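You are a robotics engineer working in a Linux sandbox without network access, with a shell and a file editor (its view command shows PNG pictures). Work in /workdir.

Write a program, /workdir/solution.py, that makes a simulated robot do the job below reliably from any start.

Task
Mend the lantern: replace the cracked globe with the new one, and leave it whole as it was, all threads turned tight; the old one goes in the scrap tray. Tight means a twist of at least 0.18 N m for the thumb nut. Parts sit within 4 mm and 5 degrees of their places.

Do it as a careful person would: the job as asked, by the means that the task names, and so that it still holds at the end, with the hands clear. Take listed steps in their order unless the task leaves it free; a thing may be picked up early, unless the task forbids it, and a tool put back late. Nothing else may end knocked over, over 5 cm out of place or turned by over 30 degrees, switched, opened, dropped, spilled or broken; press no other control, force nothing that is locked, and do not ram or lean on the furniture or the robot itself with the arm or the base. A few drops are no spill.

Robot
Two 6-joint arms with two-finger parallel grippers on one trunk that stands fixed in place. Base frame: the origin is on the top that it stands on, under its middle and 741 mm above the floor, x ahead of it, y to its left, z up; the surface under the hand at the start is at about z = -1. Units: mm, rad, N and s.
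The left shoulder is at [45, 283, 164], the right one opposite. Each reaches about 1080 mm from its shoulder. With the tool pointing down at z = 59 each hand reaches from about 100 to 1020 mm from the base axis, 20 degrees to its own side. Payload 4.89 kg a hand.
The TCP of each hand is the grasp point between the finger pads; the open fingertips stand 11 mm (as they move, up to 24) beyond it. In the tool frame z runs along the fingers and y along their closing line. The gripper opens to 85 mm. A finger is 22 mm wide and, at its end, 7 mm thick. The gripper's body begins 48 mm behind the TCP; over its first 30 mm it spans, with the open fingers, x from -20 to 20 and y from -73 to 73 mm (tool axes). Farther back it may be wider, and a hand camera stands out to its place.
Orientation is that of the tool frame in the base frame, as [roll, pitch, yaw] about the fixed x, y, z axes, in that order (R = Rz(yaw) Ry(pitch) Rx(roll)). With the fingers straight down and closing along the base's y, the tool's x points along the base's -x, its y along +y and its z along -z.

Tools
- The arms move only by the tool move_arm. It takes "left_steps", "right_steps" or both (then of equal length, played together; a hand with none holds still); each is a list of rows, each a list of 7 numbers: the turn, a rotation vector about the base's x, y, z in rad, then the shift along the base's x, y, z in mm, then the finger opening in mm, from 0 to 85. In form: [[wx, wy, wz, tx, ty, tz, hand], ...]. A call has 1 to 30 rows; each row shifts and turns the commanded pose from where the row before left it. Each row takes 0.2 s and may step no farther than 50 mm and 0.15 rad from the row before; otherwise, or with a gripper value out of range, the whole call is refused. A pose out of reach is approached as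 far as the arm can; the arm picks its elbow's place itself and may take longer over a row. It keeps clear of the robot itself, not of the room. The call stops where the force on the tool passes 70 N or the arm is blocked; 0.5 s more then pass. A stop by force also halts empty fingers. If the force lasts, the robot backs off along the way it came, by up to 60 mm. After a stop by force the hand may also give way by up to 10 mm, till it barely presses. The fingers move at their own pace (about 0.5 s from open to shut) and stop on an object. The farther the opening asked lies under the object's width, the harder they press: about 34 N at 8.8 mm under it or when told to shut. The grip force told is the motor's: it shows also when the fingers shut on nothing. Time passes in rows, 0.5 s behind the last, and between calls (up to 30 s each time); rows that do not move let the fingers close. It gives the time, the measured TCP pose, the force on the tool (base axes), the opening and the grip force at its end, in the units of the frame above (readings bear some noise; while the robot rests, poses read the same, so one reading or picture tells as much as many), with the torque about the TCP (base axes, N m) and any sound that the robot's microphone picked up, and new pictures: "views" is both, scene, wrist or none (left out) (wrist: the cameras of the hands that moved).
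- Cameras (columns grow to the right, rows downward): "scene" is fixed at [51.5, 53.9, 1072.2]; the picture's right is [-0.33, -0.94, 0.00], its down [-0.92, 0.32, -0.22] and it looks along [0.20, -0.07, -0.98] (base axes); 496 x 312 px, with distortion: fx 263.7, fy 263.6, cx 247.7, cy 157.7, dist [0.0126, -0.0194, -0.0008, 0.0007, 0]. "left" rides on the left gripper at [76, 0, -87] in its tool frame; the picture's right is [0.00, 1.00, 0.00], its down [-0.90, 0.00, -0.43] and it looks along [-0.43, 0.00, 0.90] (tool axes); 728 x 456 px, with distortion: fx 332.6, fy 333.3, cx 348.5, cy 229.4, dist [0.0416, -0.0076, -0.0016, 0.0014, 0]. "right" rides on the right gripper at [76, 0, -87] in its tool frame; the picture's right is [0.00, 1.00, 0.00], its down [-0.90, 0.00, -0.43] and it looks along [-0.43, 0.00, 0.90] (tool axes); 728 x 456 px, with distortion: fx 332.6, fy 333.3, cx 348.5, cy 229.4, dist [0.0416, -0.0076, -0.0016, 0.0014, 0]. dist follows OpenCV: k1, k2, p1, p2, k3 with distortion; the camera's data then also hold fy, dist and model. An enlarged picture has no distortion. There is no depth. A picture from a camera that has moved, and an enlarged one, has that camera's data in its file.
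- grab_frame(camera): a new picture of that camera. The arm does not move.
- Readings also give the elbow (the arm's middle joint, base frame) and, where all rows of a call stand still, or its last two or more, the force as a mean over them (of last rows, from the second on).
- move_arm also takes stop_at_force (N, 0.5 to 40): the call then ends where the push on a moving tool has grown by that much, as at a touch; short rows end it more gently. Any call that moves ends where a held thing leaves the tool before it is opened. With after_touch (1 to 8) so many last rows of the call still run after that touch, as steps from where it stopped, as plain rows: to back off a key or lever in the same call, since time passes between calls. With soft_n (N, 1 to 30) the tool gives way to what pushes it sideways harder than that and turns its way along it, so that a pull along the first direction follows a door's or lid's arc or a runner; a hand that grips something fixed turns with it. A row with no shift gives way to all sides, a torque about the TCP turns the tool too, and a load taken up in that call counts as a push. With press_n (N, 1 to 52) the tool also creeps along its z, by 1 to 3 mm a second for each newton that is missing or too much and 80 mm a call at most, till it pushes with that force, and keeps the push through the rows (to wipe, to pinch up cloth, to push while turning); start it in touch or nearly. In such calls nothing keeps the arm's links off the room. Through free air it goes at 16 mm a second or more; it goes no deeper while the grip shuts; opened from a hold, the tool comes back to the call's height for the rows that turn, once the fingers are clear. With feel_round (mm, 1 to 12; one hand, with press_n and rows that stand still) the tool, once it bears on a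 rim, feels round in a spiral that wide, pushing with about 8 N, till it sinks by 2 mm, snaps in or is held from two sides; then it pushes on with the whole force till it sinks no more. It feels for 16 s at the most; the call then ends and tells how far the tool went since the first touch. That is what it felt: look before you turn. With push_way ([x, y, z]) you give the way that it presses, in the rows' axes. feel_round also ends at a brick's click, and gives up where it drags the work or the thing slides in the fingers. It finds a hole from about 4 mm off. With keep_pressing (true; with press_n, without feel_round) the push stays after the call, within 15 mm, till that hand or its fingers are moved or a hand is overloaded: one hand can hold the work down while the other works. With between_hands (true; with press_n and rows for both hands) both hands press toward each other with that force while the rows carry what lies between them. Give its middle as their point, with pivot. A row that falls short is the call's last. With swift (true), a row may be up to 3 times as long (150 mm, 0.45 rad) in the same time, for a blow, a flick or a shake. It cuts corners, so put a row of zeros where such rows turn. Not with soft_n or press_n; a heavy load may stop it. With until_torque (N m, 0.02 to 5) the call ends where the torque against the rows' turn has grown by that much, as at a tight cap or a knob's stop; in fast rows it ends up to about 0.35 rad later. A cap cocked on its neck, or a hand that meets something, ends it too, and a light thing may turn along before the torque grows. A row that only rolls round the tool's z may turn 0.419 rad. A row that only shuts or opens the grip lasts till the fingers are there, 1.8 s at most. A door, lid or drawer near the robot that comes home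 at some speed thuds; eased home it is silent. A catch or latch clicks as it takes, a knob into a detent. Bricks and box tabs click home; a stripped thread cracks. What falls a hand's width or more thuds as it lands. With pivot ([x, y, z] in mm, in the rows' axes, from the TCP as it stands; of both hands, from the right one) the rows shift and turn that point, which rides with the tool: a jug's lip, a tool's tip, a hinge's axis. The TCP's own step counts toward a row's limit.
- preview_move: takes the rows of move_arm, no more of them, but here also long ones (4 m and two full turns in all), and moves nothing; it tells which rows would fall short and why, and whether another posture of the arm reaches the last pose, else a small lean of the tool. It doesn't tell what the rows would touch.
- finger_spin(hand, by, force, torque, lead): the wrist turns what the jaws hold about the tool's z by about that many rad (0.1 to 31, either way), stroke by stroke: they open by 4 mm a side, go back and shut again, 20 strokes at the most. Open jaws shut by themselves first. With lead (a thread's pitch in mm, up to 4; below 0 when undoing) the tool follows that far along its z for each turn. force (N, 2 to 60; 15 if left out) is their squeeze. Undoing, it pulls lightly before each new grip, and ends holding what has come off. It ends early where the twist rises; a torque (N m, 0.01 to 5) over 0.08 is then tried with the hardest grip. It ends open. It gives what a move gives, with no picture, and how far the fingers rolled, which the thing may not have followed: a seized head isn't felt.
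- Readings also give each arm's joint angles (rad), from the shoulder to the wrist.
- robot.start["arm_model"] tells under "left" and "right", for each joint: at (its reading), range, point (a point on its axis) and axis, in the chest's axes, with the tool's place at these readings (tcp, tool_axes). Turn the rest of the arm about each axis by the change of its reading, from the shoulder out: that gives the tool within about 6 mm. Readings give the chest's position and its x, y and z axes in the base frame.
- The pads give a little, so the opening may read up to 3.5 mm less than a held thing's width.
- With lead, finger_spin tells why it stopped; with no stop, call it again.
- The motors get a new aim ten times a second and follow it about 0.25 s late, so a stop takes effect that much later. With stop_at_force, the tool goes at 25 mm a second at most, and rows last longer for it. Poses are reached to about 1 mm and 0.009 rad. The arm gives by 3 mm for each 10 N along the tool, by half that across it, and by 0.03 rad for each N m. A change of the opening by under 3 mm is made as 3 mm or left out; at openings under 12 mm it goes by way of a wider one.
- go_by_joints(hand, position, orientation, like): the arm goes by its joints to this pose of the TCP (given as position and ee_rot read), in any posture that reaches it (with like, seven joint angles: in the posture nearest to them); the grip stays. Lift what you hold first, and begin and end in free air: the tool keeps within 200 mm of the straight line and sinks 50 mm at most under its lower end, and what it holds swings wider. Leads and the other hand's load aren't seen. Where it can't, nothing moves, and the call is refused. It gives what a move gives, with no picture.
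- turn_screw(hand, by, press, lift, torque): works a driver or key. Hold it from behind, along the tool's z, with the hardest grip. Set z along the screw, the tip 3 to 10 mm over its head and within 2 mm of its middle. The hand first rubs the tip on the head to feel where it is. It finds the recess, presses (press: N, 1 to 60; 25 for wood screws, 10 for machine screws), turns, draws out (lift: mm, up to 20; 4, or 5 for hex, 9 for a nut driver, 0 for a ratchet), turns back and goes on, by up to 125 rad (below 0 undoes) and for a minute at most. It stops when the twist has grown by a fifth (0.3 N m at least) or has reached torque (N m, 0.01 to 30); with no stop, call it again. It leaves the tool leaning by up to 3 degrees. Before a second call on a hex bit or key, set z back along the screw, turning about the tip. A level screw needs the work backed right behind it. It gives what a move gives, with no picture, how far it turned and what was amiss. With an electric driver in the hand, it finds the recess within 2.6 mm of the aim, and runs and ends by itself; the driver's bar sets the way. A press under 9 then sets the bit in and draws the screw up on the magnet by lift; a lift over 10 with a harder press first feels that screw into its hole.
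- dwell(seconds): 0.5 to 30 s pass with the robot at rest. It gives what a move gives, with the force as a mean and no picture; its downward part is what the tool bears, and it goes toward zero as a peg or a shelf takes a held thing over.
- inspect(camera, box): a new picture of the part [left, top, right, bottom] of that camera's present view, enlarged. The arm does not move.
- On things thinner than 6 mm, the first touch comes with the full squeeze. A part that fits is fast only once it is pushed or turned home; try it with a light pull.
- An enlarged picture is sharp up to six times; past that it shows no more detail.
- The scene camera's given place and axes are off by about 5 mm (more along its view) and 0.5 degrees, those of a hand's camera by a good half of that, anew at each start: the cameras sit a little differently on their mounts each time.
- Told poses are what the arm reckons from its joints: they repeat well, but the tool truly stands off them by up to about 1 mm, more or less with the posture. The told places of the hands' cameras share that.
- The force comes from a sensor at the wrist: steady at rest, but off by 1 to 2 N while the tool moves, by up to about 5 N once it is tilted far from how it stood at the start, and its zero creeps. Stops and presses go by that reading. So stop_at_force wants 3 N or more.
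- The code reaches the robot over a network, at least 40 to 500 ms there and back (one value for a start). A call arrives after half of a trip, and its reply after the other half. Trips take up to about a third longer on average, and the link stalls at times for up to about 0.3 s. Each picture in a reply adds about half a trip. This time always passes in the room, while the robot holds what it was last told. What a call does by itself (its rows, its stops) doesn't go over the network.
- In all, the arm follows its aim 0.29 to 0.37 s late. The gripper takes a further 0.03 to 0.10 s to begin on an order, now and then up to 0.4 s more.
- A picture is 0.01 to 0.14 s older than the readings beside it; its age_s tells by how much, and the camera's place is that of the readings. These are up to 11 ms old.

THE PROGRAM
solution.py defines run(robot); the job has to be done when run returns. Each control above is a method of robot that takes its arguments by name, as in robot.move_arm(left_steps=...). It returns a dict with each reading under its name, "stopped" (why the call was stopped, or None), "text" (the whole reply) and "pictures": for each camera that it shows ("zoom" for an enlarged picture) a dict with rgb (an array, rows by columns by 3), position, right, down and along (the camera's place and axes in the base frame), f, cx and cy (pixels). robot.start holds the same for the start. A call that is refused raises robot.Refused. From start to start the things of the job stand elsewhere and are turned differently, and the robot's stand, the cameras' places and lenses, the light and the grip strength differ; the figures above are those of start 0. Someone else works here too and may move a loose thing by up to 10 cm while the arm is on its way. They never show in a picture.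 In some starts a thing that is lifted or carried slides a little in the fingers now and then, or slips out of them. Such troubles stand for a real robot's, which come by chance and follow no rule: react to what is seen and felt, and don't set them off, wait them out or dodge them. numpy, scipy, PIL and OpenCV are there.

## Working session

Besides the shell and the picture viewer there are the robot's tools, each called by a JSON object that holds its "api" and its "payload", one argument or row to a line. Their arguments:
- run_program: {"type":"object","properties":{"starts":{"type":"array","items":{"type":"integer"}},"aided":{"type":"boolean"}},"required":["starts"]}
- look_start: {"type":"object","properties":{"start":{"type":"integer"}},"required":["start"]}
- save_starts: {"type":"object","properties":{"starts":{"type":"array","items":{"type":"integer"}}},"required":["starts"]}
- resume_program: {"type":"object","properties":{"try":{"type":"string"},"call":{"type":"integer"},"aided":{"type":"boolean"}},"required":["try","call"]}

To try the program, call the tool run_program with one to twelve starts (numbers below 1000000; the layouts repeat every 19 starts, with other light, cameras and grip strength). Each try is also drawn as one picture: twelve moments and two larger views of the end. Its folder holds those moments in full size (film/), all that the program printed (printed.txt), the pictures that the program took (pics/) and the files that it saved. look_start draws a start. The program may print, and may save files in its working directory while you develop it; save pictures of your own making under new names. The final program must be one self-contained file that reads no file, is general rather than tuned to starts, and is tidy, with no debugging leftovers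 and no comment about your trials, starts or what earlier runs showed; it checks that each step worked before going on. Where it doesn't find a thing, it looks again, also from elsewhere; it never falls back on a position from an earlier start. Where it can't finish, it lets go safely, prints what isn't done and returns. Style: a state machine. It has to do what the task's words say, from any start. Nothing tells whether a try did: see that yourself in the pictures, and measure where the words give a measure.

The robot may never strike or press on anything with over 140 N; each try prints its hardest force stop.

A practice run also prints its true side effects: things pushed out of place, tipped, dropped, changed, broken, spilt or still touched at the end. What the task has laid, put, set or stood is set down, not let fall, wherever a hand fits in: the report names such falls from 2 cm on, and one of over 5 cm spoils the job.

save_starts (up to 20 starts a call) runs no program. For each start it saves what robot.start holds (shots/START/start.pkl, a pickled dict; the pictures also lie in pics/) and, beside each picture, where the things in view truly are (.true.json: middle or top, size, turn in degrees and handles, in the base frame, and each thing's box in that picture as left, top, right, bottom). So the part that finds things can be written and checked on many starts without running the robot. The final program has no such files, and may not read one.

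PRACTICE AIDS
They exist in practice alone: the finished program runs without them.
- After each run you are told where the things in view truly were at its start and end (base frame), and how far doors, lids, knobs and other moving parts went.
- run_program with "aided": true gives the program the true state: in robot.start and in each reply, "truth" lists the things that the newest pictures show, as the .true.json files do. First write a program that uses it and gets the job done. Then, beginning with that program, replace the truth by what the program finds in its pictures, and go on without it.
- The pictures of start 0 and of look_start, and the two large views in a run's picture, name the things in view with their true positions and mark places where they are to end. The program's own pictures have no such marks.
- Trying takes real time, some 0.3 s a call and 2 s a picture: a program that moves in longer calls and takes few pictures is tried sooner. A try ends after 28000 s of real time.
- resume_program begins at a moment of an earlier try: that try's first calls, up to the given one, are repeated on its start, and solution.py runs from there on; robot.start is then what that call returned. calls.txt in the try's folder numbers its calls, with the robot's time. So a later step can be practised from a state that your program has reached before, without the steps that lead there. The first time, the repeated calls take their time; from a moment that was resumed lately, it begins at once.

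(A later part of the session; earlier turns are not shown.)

View /workdir/view/a.png

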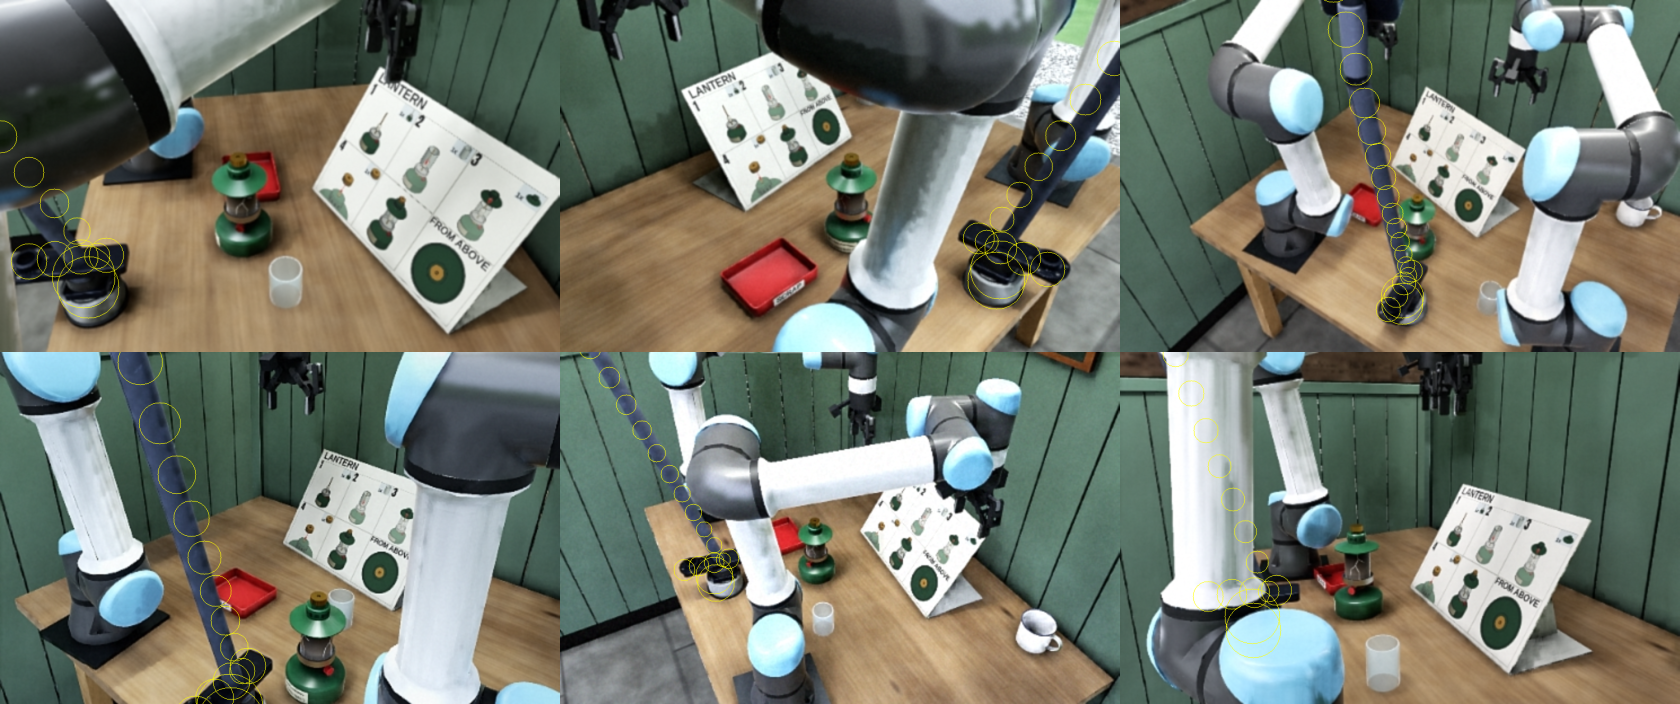

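```bash
cd /workdir && ls && cat lib0.py && cat tile.py && cat pk.py && cat solution.py && ls runs shots | head -100; nproc; free -g
```

```text
lib0.py
ov.py
pics
pk.py
runs
shots
solution.py
start0
tile.py
view
import numpy as np, cv2, pickle, os
from scipy.spatial.transform import Rotation as Rot
def pose(r,h): return np.array(r[h+'_position'],float), Rot.from_euler('xyz',r[h+'_ee_rot']).as_matrix()
def down(yaw,tilt=0.0):
    # camera looks toward azimuth yaw; tilt>0 raises the fingers toward that azimuth
    R0=np.diag([-1.,1,-1])
    return (Rot.from_euler('z',yaw)*Rot.from_euler('y',-tilt)).as_matrix()@R0
class B:
    def __init__(s,robot):
        s.robot=robot; s.r=robot.start; s.gap={h:85. for h in('left','right')}; s.n=0
        s.truth={}
        s.upd(s.r)
    def upd(s,r):
        if 'left_position' in r: s.r=r
        t=r.get('truth')
        if t:
            if isinstance(t,dict): t=t.get('things',t)
            for x in t: s.truth[x['name']]=x
        return r
    def rows(s,h,p,R=None,gap=None,v=45,w=0.14):
        p0,R0=pose(s.r,h)
        if R is None:R=R0
        if gap is not None: s.gap[h]=gap
        rv=Rot.from_matrix(R@R0.T).as_rotvec(); d=np.array(p,float)-p0
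        n=int(max(1,np.ceil(np.linalg.norm(d)/v),np.ceil(np.linalg.norm(rv)/w)))
        return [[*map(float,rv/n),*map(float,d/n),float(s.gap[h])]]*n
    def go(s,h,p,R=None,gap=None,v=45,w=0.14,**k):
        rows=s.rows(h,p,R,gap,v,w)
        for i in range(0,len(rows),30):
            r=s.upd(s.robot.move_arm(**{h+'_steps':rows[i:i+30]},**k))
            if r['stopped']: print('STOP',r['stopped'][:90]); break
        s.show(h)
        return r
    def rel(s,h,d=(0,0,0),rv=(0,0,0),gap=None,n=1,**k):
        if gap is not None: s.gap[h]=gap
        r=s.upd(s.robot.move_arm(**{h+'_steps':[[*(float(x)/n for x in rv),*(float(x)/n for x in d),float(s.gap[h])]]*n},**k))
        if r['stopped']: print('STOP',r['stopped'][:90])
        s.show(h)
        return r
    def show(s,h):
        r=s.r
        print(r['clock'],h,*[r[h+'_'+k] for k in('position','ee_rot','ft_force','torque','finger_gap','grip_force')],r[h+'_joint angles'][-1])
    def save(s,pic,name):
        pickle.dump(pic,open(name+'.pkl','wb'))
    def grab(s,c,name):
        r=s.upd(s.robot.grab_frame(camera=c)); p=r['pictures'][c]; s.save(p,name); return p
    def zoom(s,c,box,name):
        r=s.upd(s.robot.inspect(camera=c,box=[int(x) for x in box])); p=r['pictures']['zoom']; s.save(p,name); return p
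def proj(p,X):
    d=np.atleast_2d(X)-p['position']; z=d@p['along']
    return np.c_[p['cx']+p['f']*(d@p['right'])/z,p['cy']+p.get('fy',p['f'])*(d@p['down'])/z]
def tr(b,names=('hire lantern','lantern hood','thumb nut')):
    b.upd(b.robot.grab_frame(camera='scene'))
    print('   T',[(n,b.truth[n]['centre'],b.truth[n]['yaw'],b.truth[n]['tilt']) for n in names if n in b.truth])
def extra(r):
    print('   X',{k:v for k,v in r.items() if not k.startswith(('left_','right_','chest')) and k not in('text','truth','pictures','clock')})
def zm(b,h,X,half,name):
    p=b.robot.grab_frame(camera=h)['pictures'][h]; u=proj(p,X)[0]
    return b.zoom(h,[max(0,u[0]-half*1.6),max(0,u[1]-half),u[0]+half*1.6,min(455,u[1]+half)],name)
import cv2,numpy as np,sys
def tile(ims,out,cols=2,size=(728,456)):
    o=[]
    for im in ims:
        s=min(size[0]/im.shape[1],size[1]/im.shape[0])
        if abs(s-1)>0.02: im=cv2.resize(im,None,fx=s,fy=s,interpolation=cv2.INTER_AREA if s<1 else cv2.INTER_CUBIC)
        c=np.zeros((size[1],size[0],3),np.uint8); im=im[:size[1],:size[0]]; c[:im.shape[0],:im.shape[1]]=im; o.append(c)
    while len(o)%cols:o.append(o[0]*0)
    cv2.imwrite(out,np.vstack([np.hstack(o[i:i+cols]) for i in range(0,len(o),cols)]))
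if __name__=='__main__':
    cols=int(sys.argv[1]); w=int(sys.argv[2]); ims=[]
    for f in sys.argv[3:]:
        flip=f.startswith('~'); f=f.lstrip('~')
        im=cv2.imread(f)
        if flip: im=im[::-1,::-1].copy()
        cv2.putText(im,f.split('/')[-1],(5,20),0,0.6,(0,255,255),2); ims.append(im)
    tile(ims,'/workdir/view/a.png',cols,(w,int(w*456/728)))
import sys,pickle,cv2
from tile import tile
ims=[]
for f in sys.argv[3:]:
    p=pickle.load(open(f+'.pkl','rb')); im=p['rgb'][:,:,::-1].copy()
    if im.shape[1]>600: im=im[::-1,::-1].copy()
    cv2.putText(im,f.split('/')[-1],(5,20),0,0.7,(0,255,255),2); ims.append(im)
w=int(sys.argv[2]); tile(ims,'/workdir/view/a.png',int(sys.argv[1]),(w,int(w*456/728)))
import numpy as np, cv2, pickle, os
from scipy.spatial.transform import Rotation as Rot
def pose(r,h): return np.array(r[h+'_position'],float), Rot.from_euler('xyz',r[h+'_ee_rot']).as_matrix()
def down(yaw,tilt=0.0):
    # camera looks toward azimuth yaw; tilt>0 raises the fingers toward that azimuth
    R0=np.diag([-1.,1,-1])
    return (Rot.from_euler('z',yaw)*Rot.from_euler('y',-tilt)).as_matrix()@R0
class B:
    def __init__(s,robot):
        s.robot=robot; s.r=robot.start; s.gap={h:85. for h in('left','right')}; s.n=0
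        s.truth={}
        s.upd(s.r)
    def upd(s,r):
        if 'left_position' in r: s.r=r
        t=r.get('truth')
        if t:
            if isinstance(t,dict): t=t.get('things',t)
            for x in t: s.truth[x['name']]=x
        return r
    def rows(s,h,p,R=None,gap=None,v=45,w=0.14):
        p0,R0=pose(s.r,h)
        if R is None:R=R0
        if gap is not None: s.gap[h]=gap
        rv=Rot.from_matrix(R@R0.T).as_rotvec(); d=np.array(p,float)-p0
        n=int(max(1,np.ceil(np.linalg.norm(d)/v),np.ceil(np.linalg.norm(rv)/w)))
        return [[*map(float,rv/n),*map(float,d/n),float(s.gap[h])]]*n
    def go(s,h,p,R=None,gap=None,v=45,w=0.14,**k):
        rows=s.rows(h,p,R,gap,v,w)
        for i in range(0,len(rows),30):
            r=s.upd(s.robot.move_arm(**{h+'_steps':rows[i:i+30]},**k))
            if r['stopped']: print('STOP',r['stopped'][:90]); break
        s.show(h)
        return r
    def rel(s,h,d=(0,0,0),rv=(0,0,0),gap=None,n=1,**k):
        if gap is not None: s.gap[h]=gap
        r=s.upd(s.robot.move_arm(**{h+'_steps':[[*(float(x)/n for x in rv),*(float(x)/n for x in d),float(s.gap[h])]]*n},**k))
        if r['stopped']: print('STOP',r['stopped'][:90])
        s.show(h)
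        return r
    def show(s,h):
        r=s.r
        print(r['clock'],h,*[r[h+'_'+k] for k in('position','ee_rot','ft_force','torque','finger_gap','grip_force')],r[h+'_joint angles'][-1])
    def save(s,pic,name):
        pickle.dump(pic,open(name+'.pkl','wb'))
    def grab(s,c,name):
        r=s.upd(s.robot.grab_frame(camera=c)); p=r['pictures'][c]; s.save(p,name); return p
    def zoom(s,c,box,name):
        r=s.upd(s.robot.inspect(camera=c,box=[int(x) for x in box])); p=r['pictures']['zoom']; s.save(p,name); return p
def proj(p,X):
    d=np.atleast_2d(X)-p['position']; z=d@p['along']
    return np.c_[p['cx']+p['f']*(d@p['right'])/z,p['cy']+p.get('fy',p['f'])*(d@p['down'])/z]
def tr(b,names=('hire lantern','lantern hood','thumb nut')):
    b.upd(b.robot.grab_frame(camera='scene'))
    print('   T',[(n,b.truth[n]['centre'],b.truth[n]['yaw'],b.truth[n]['tilt']) for n in names if n in b.truth])
def extra(r):
    print('   X',{k:v for k,v in r.items() if not k.startswith(('left_','right_','chest')) and k not in('text','truth','pictures','clock')})
def zm(b,h,X,half,name):
    p=b.robot.grab_frame(camera=h)['pictures'][h]; u=proj(p,X)[0]
    return b.zoom(h,[max(0,u[0]-half*1.6),max(0,u[1]-half),u[0]+half*1.6,min(455,u[1]+half)],name)
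BASE={'left':np.array([60,420.]),'right':np.array([60,-420.])}
class C(B):
    held=None; last={}; off=None
    def show(s,h):
        r=s.r
        for n,t in s.truth.items():
            if 'centre' not in t: continue
            c=np.array(t['centre'])
            if n==s.held:
                p,R=pose(r,h); off=np.r_[R.T@(c-p),t['tilt']]
                if s.off is None or np.abs(off-s.off).max()>1.5:
                    print('  inhand',n,off.round(1),end=' '); B.show(s,h); s.off=off
            elif n in s.last and np.abs(c-s.last[n]).max()>2: print('  MOVED',r['clock'],n,s.last[n],c,t['tilt'],r[h+'_position'])
            s.last[n]=c
        for k in r:
            if 'sound' in k or 'heard' in k or 'micro' in k: print('  SOUND',k,r[k])
        if r['stopped'] and 'as much as' not in r['stopped']: print(r['stopped'])
def run(robot):
    b=C(robot)
    for h,s in(('left',1),('right',-1)):
        b.go(h,[400,s*500,430],down(0))
    h='right'
    b.go(h,[270,-60,430],down(0),views='wrist')
    z0=b.truth['hire lantern']['foot_top_z'][0]
    P=lambda z,xy:np.array([xy[0],xy[1],z0+z])
    at=lambda n:np.array(b.truth[n].get('centre',b.truth[n].get('top')))[:2]
    L=at('hire lantern')
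    R=down(np.pi/2-3.1)
    b.go(h,P(260,L),R,gap=42)
    L=at('hire lantern')
    b.go(h,P(260,L),R,gap=42)
    j=b.r['right_joint angles'][-1]; b.rel(h,rv=(0,0,j-2.8),n=10); R=down(b.r['right_ee_rot'][2]+np.pi)
    b.go(h,P(216,L),R,v=10)
    print('yaws',b.truth['hire lantern']['yaw'])
    for k in range(7):
        b.rel(h,gap=0)
        if k==0:
            o=[]
            for i in range(10):
                r=b.rel(h,rv=(0,0,0.1)); o.append((r['right_torque'][2],b.truth['thumb nut']['yaw'],b.truth['hire lantern']['yaw']))
            print('grip',r['right_grip_force'],r['right_ft_force'],o)
            b.rel(h,rv=(0,0,4.6),n=12)
        else: b.rel(h,rv=(0,0,5.6),n=14)
        if k==6: break
        b.rel(h,gap=42)
        b.rel(h,rv=(0,0,-5.6),n=14)
        b.go(h,P(216+0.9*(k+1),at('hire lantern')),R,v=10)
    print('nut',b.truth['thumb nut']['centre'][2]-z0,b.truth['hire lantern']['yaw'])
    b.held='thumb nut'
    for i in range(3): r=b.rel(h,(0,0,1.5)); print(r['right_ft_force'],end='')
    b.rel(h,(0,0,25),n=5,stop_at_force=5)
    b.rel(h,rv=(0,0,-2.8),n=8)
    def spot(avoid):
        best=None
        lf=b.truth['lantern leaflet']; a=np.radians(lf['yaw']+90)
        for x in range(120,420,15):
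            for y in range(-250,250,15):
                q=np.array([x,y])
                if np.linalg.norm(q-BASE['right'])<330 or np.linalg.norm(q-BASE['left'])<280: continue
                c=min([np.linalg.norm(q-v)-r for v,r in avoid]+[(at('lantern leaflet')-q)@[np.cos(a),np.sin(a)]-97])
                if best is None or c>best[0]: best=(c,q)
        return best[1]
    tn='scrap tray' if 'scrap tray' in b.truth else 'scrap tray inside'
    av=lambda:[(at('hire lantern'),56),(at(tn),90),(at('new globe'),60),(np.zeros(2),80)]
    def face(q):
        d=at('hire lantern')-q; return np.arctan2(d[1],d[0])
    def turn(h,yaw,q):
        p=np.array(b.r[h+'_position'][:2]); az=lambda v:np.arctan2(*(v-BASE[h])[::-1])
        d=(yaw-(b.r[h+'_ee_rot'][2]+np.pi)+np.pi)%(2*np.pi)-np.pi
        j=b.r[h+'_joint angles'][-1]; j2=j+az(q)-az(p)
        d=min([d,d+2*np.pi,d-2*np.pi],key=lambda d:abs(j2-d)); d=np.clip(d,max(j,j2)-2.8,min(j,j2)+2.8)
        b.rel(h,rv=(0,0,d),n=int(abs(d)/0.3)+1); return down(b.r[h+'_ee_rot'][2]+np.pi)
    def put(h,q,z,top,gap,yaw=None):
        b.go(h,P(top,b.r[h+'_position']),v=25)
        R=turn(h,face(q) if yaw is None else yaw,q)
        b.go(h,P(top,q),R,v=35); b.go(h,P(top,q),R); b.go(h,P(z+12,q),R,v=25)
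        b.rel(h,(0,0,-16),n=8,stop_at_force=4)
        n=b.held; b.held=None; b.off=None
        b.rel(h,gap=gap); print('PUT',n,b.truth[n]['centre'],b.truth[n]['tilt'],q)
        b.go(h,P(310,q),R,views='wrist')
    def take(h,n,z,gap,yaw=None):
        q=at(n); R=turn(h,face(q) if yaw is None else yaw,q)
        b.go(h,P(310,q),R,gap=gap,views='wrist'); b.go(h,P(z+70,at(n)),R); b.go(h,P(z+50,at(n)),R); b.go(h,P(z,at(n)),R,v=12)
        b.held=n; print('TAKE',n); b.rel(h,gap=0)
    N=spot(av()); put(h,N,27,260,45)
    take(h,'lantern hood',195,62,0.7)
    H=spot(av()+[(N,20)]); put(h,H,40,265,62)
    b.go(h,P(310,at('hire lantern')),views='wrist')
    take(h,'cracked globe',159,85,0.7)
    put(h,at(tn),83,305,85)
    G=at('new globe')
    if np.linalg.norm(G-BASE['right'])<330:
        turn(h,0,np.array([400,-500]));b.go(h,[400,-500,430],down(0)); h='left'; b.go(h,[300,0,400])
    take(h,'new globe',79,85)
    put(h,at('hire lantern'),159,305,85,0.)
    if h=='left':
        b.go(h,[400,500,430],down(0)); h='right'; b.go(h,[300,-100,400])
    take(h,'lantern hood',40,62)
    put(h,H,40,265,62,0.)
    take(h,'thumb nut',27.5,45)
    put(h,N,27,265,45,0.)
runs:
002_start11
003_start11
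004_start11
005_start11
006_start11
007_start11
008_start11
009_start11
010_start11
012_start0
012_start1
012_start10
012_start12
012_start2
012_start3
012_start4
012_start5
012_start6
012_start7
012_start8
012_start9

shots:
0
1
10
1006
105
11
12
13
14
15
16
17
18
19
2
20
2007
21
22
23
24
3
30008
4
40009
45
5
500010
6
600011
65
7
8
85
9
2
               total        used        free      shared  buff/cache   available
Mem:               3           0           3           0           0           3
Swap:              0           0           0
```

View /workdir/start0/pics/000_scene.png

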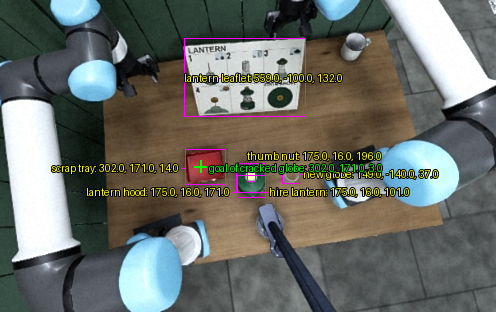

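```bash
cd /workdir && ls shots/0 shots/0/pics && python3 - <<'E'
import json,glob,pickle,numpy as np
for s in range(19):
    T={}
    for f in glob.glob(f'shots/{s}/pics/*.true.json')+glob.glob(f'shots/{s}/*.true.json'):
        t=json.load(open(f))
        if isinstance(t,dict): t=t.get('things',t)
        for x in t: T[x['name']]=x
    o=[]
    for n in('hire lantern','new globe','scrap tray','lantern leaflet','enamel mug'):
        if n in T: o.append(f"{n.split()[-1]} {T[n].get('centre',T[n].get('top'))} {T[n]['yaw']:.0f}")
    print(s,' | '.join(o))
st=pickle.load(open('shots/0/start.pkl','rb'))
print(st.keys())
import pprint; pprint.pprint(st['arm_model'],width=200)
print(st['text'])
E
```

```text
shots/0:
pics
start.pkl

shots/0/pics:
000_left.json
000_left.png
000_left.true.json
000_right.json
000_right.png
000_right.true.json
000_scene.json
000_scene.png
000_scene.true.json
0 lantern [175.0, 16.0, 101.0] -162 | globe [149.0, -140.0, 37.0] -3 | tray [302.0, 171.0, 14.0] -101 | leaflet [559.0, -100.0, 132.0] -106
1 lantern [394.0, -97.0, 93.0] -143 | globe [169.0, -38.0, 29.0] -151 | leaflet [658.0, 25.0, 124.0] -84
2 lantern [195.0, 64.0, 101.0] -129 | globe [96.0, -190.0, 37.0] -146 | leaflet [482.0, 62.0, 132.0] -115
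3 lantern [165.0, -57.0, 93.0] -112 | globe [360.0, -10.0, 29.0] 65 | leaflet [624.0, 72.0, 124.0] -109
4 lantern [274.0, -41.0, 98.0] -142 | globe [220.0, -255.0, 34.0] 0 | leaflet [584.0, -112.0, 129.0] -87
5 lantern [203.0, -76.0, 95.0] -84 | globe [236.0, -282.0, 31.0] 155 | leaflet [490.0, -136.0, 126.0] -95 | mug [677.0, -486.0, 33.0] -80
6 lantern [153.0, -80.0, 95.0] -82 | globe [320.0, -59.0, 31.0] 54 | leaflet [520.0, -74.0, 126.0] -111 | mug [620.0, -614.0, 33.0] -91
7 lantern [203.0, 98.0, 93.0] -119 | globe [205.0, -189.0, 29.0] 165 | leaflet [480.0, 0.0, 125.0] -80
8 lantern [287.0, -173.0, 94.0] 176 | globe [55.0, -138.0, 30.0] -141 | tray [300.0, 131.0, 8.0] -104 | leaflet [469.0, -204.0, 125.0] -102 | mug [537.0, -668.0, 33.0] -98
9 lantern [186.0, -14.0, 92.0] -118 | globe [391.0, 66.0, 28.0] 93 | leaflet [604.0, -70.0, 123.0] -100
10 lantern [368.0, -61.0, 101.0] -103 | globe [221.0, -178.0, 37.0] -173 | leaflet [547.0, -81.0, 132.0] -98
11 lantern [269.0, 121.0, 93.0] -101 | globe [333.0, -30.0, 29.0] -52 | leaflet [598.0, 89.0, 125.0] -68
12 lantern [330.0, -117.0, 98.0] -106 | globe [348.0, -302.0, 34.0] 84 | leaflet [636.0, -249.0, 129.0] -106 | mug [703.0, -636.0, 37.0] -86
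13 lantern [294.0, 56.0, 97.0] -168 | globe [270.0, -110.0, 33.0] -31 | leaflet [637.0, -67.0, 128.0] -88
14 lantern [245.0, -16.0, 97.0] -136 | globe [193.0, -225.0, 33.0] -95 | tray [310.0, 155.0, 10.0] -104 | leaflet [475.0, -192.0, 128.0] -97
15 lantern [332.0, 147.0, 95.0] -72 | globe [109.0, -118.0, 31.0] 43 | leaflet [574.0, 135.0, 126.0] -66
16 lantern [358.0, -83.0, 101.0] -71 | globe [157.0, -194.0, 37.0] -43 | tray [318.0, 216.0, 14.0] -104 | leaflet [600.0, -158.0, 132.0] -101
17 lantern [427.0, -56.0, 96.0] -108 | globe [329.0, 103.0, 32.0] 108 | leaflet [623.0, -13.0, 127.0] -95
18 lantern [248.0, -97.0, 95.0] -162 | leaflet [464.0, 10.0, 126.0] -83 | mug [634.0, -608.0, 33.0] -85
dict_keys(['stopped', 'text', 'clock', 'left_position', 'left_ee_rot', 'left_ft_force', 'left_torque', 'left_finger_gap', 'left_grip_force', 'left_joint angles', 'left_elbow', 'right_position', 'right_ee_rot', 'right_ft_force', 'right_torque', 'right_finger_gap', 'right_grip_force', 'right_joint angles', 'right_elbow', 'chest position', 'chest axes', 'pictures', 'arm_model'])
{'left': {'at': [0.10664, -0.05882, 0.00017, 1.53519, 1.47585, 1.57027, 0.10681],
          'axis': [[0.0, 0.0, -1.0], [0.1064, 0.9943, 0.0], [0.0, 0.0, 0.0], [0.1064, 0.9943, 0.0], [-0.1064, -0.9943, 0.0], [0.9943, -0.1064, -0.0004], [0.0005, 0.0005, 1.0]],
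          'point': [[60.0, 420.0, 0.0], [45.3, 282.8, 0.0], [45.3, 282.8, 0.0], [34.4, 415.7, 424.3], [422.4, 374.2, 461.3], [408.9, 247.9, 461.3], [508.3, 237.2, 361.3]],
          'range': [[-2.96706, 2.96706], [-1.65806, 1.95477], [0.0, 0.0], [0.03491, 2.86234], [-1.15192, 4.76475], [-2.96706, 2.96706], [-3.05433, 3.05433]],
          'slides': [False, False, False, False, False, False, False],
          'tcp': [508.2, 237.1, 219.2],
          'tool_axes': [[-1.0, -0.0001, 0.0005], [-0.0001, 1.0, -0.0005], [-0.0005, -0.0005, -1.0]]},
 'right': {'at': [0.13963, -0.02513, 0.0, 1.49069, 1.4659, 1.57062, 0.13963],
           'axis': [[0.0, 0.0, 1.0], [-0.1392, 0.9903, 0.0], [0.0, 0.0, 0.0], [-0.1392, 0.9903, 0.0], [0.1392, -0.9903, 0.0], [-0.9903, -0.1392, -0.0004], [0.0003, 0.0002, -1.0]],
           'point': [[60.0, -420.0, 0.0], [40.8, -283.3, 0.0], [40.8, -283.3, 0.0], [48.5, -414.6, 424.9], [434.5, -360.3, 466.1], [416.8, -234.5, 466.1], [515.9, -220.6, 366.1]],
           'range': [[-2.96706, 2.96706], [-1.65806, 1.95477], [0.0, 0.0], [0.03491, 2.86234], [-1.15192, 4.76475], [-2.96706, 2.96706], [-3.05433, 3.05433]],
           'slides': [False, False, False, False, False, False, False],
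           'tcp': [515.9, -220.6, 224.1],
           'tool_axes': [[-1.0, 0.0, -0.0003], [0.0, 1.0, 0.0002], [0.0003, 0.0002, -1.0]]}}
clock: 0.0
left_position: [508.2, 237.1, 383.4]
left_ee_rot: [3.141, 0.0, 3.141]
left_ft_force: [0.1, 0.1, 0.1]
left_torque: [-0.02, 0.01, 0.0]
left_finger_gap: 85.1
left_grip_force: 0.1
left_joint angles: [0.106, -0.059, 0.0, 1.536, 1.477, 1.571, 0.106]
left_elbow: [33.9, 416.0, 588.0]
right_position: [515.8, -220.6, 388.0]
right_ee_rot: [-3.141, 0.0, -3.141]
right_ft_force: [0.0, -0.2, 0.2]
right_torque: [0.02, 0.01, 0.01]
right_finger_gap: 85.1
right_grip_force: 0.1
right_joint angles: [0.14, -0.024, 0.0, 1.491, 1.466, 1.571, 0.14]
right_elbow: [48.0, -415.2, 588.9]
chest position: [-0.2, 0.2, 164.0]
chest axes: [[1.0, 0.0, 0.0], [0.0, 1.0, 0.0], [0.0, 0.0, 1.0]]
```

```bash
cd /workdir && cat ov.py; python3 pk.py 3 600 runs/007_start11/{nut_held,nut_table,hood_on,hood_grip,hood_held,globe_on,globe_grip,bare} runs/008_start11/{ng0,ng,ng_grip,ng_over}
```

```text
import pickle,numpy as np,cv2
from lib0 import proj
from tile import tile
def seg(a,b,r,n): return [(np.array(a)+(np.array(b)-np.array(a))*t,r) for t in np.linspace(0,1,n)]
S=seg((-15,0,20),(-15,0,50),55,2)+seg((-90,0,100),(35,0,100),30,4)+seg((20,0,100),(-190,0,900),22,14)
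ims=[]
for i in(11,13,2,3,23,45):
    p=pickle.load(open(f'shots/{i}/start.pkl','rb'))['pictures']['scene']
    im=cv2.resize(p['rgb'][:,:,::-1],None,fx=2,fy=2)
    for c,r in S:
        u=proj(p,c)[0]*2; z=(c-p['position'])@p['along']
        if z>50: cv2.circle(im,(int(u[0]),int(u[1])),int(2*r*p['f']/z),(0,255,255),1)
    ims.append(im)
tile(ims,'view/a.png',3,(560,352))
```

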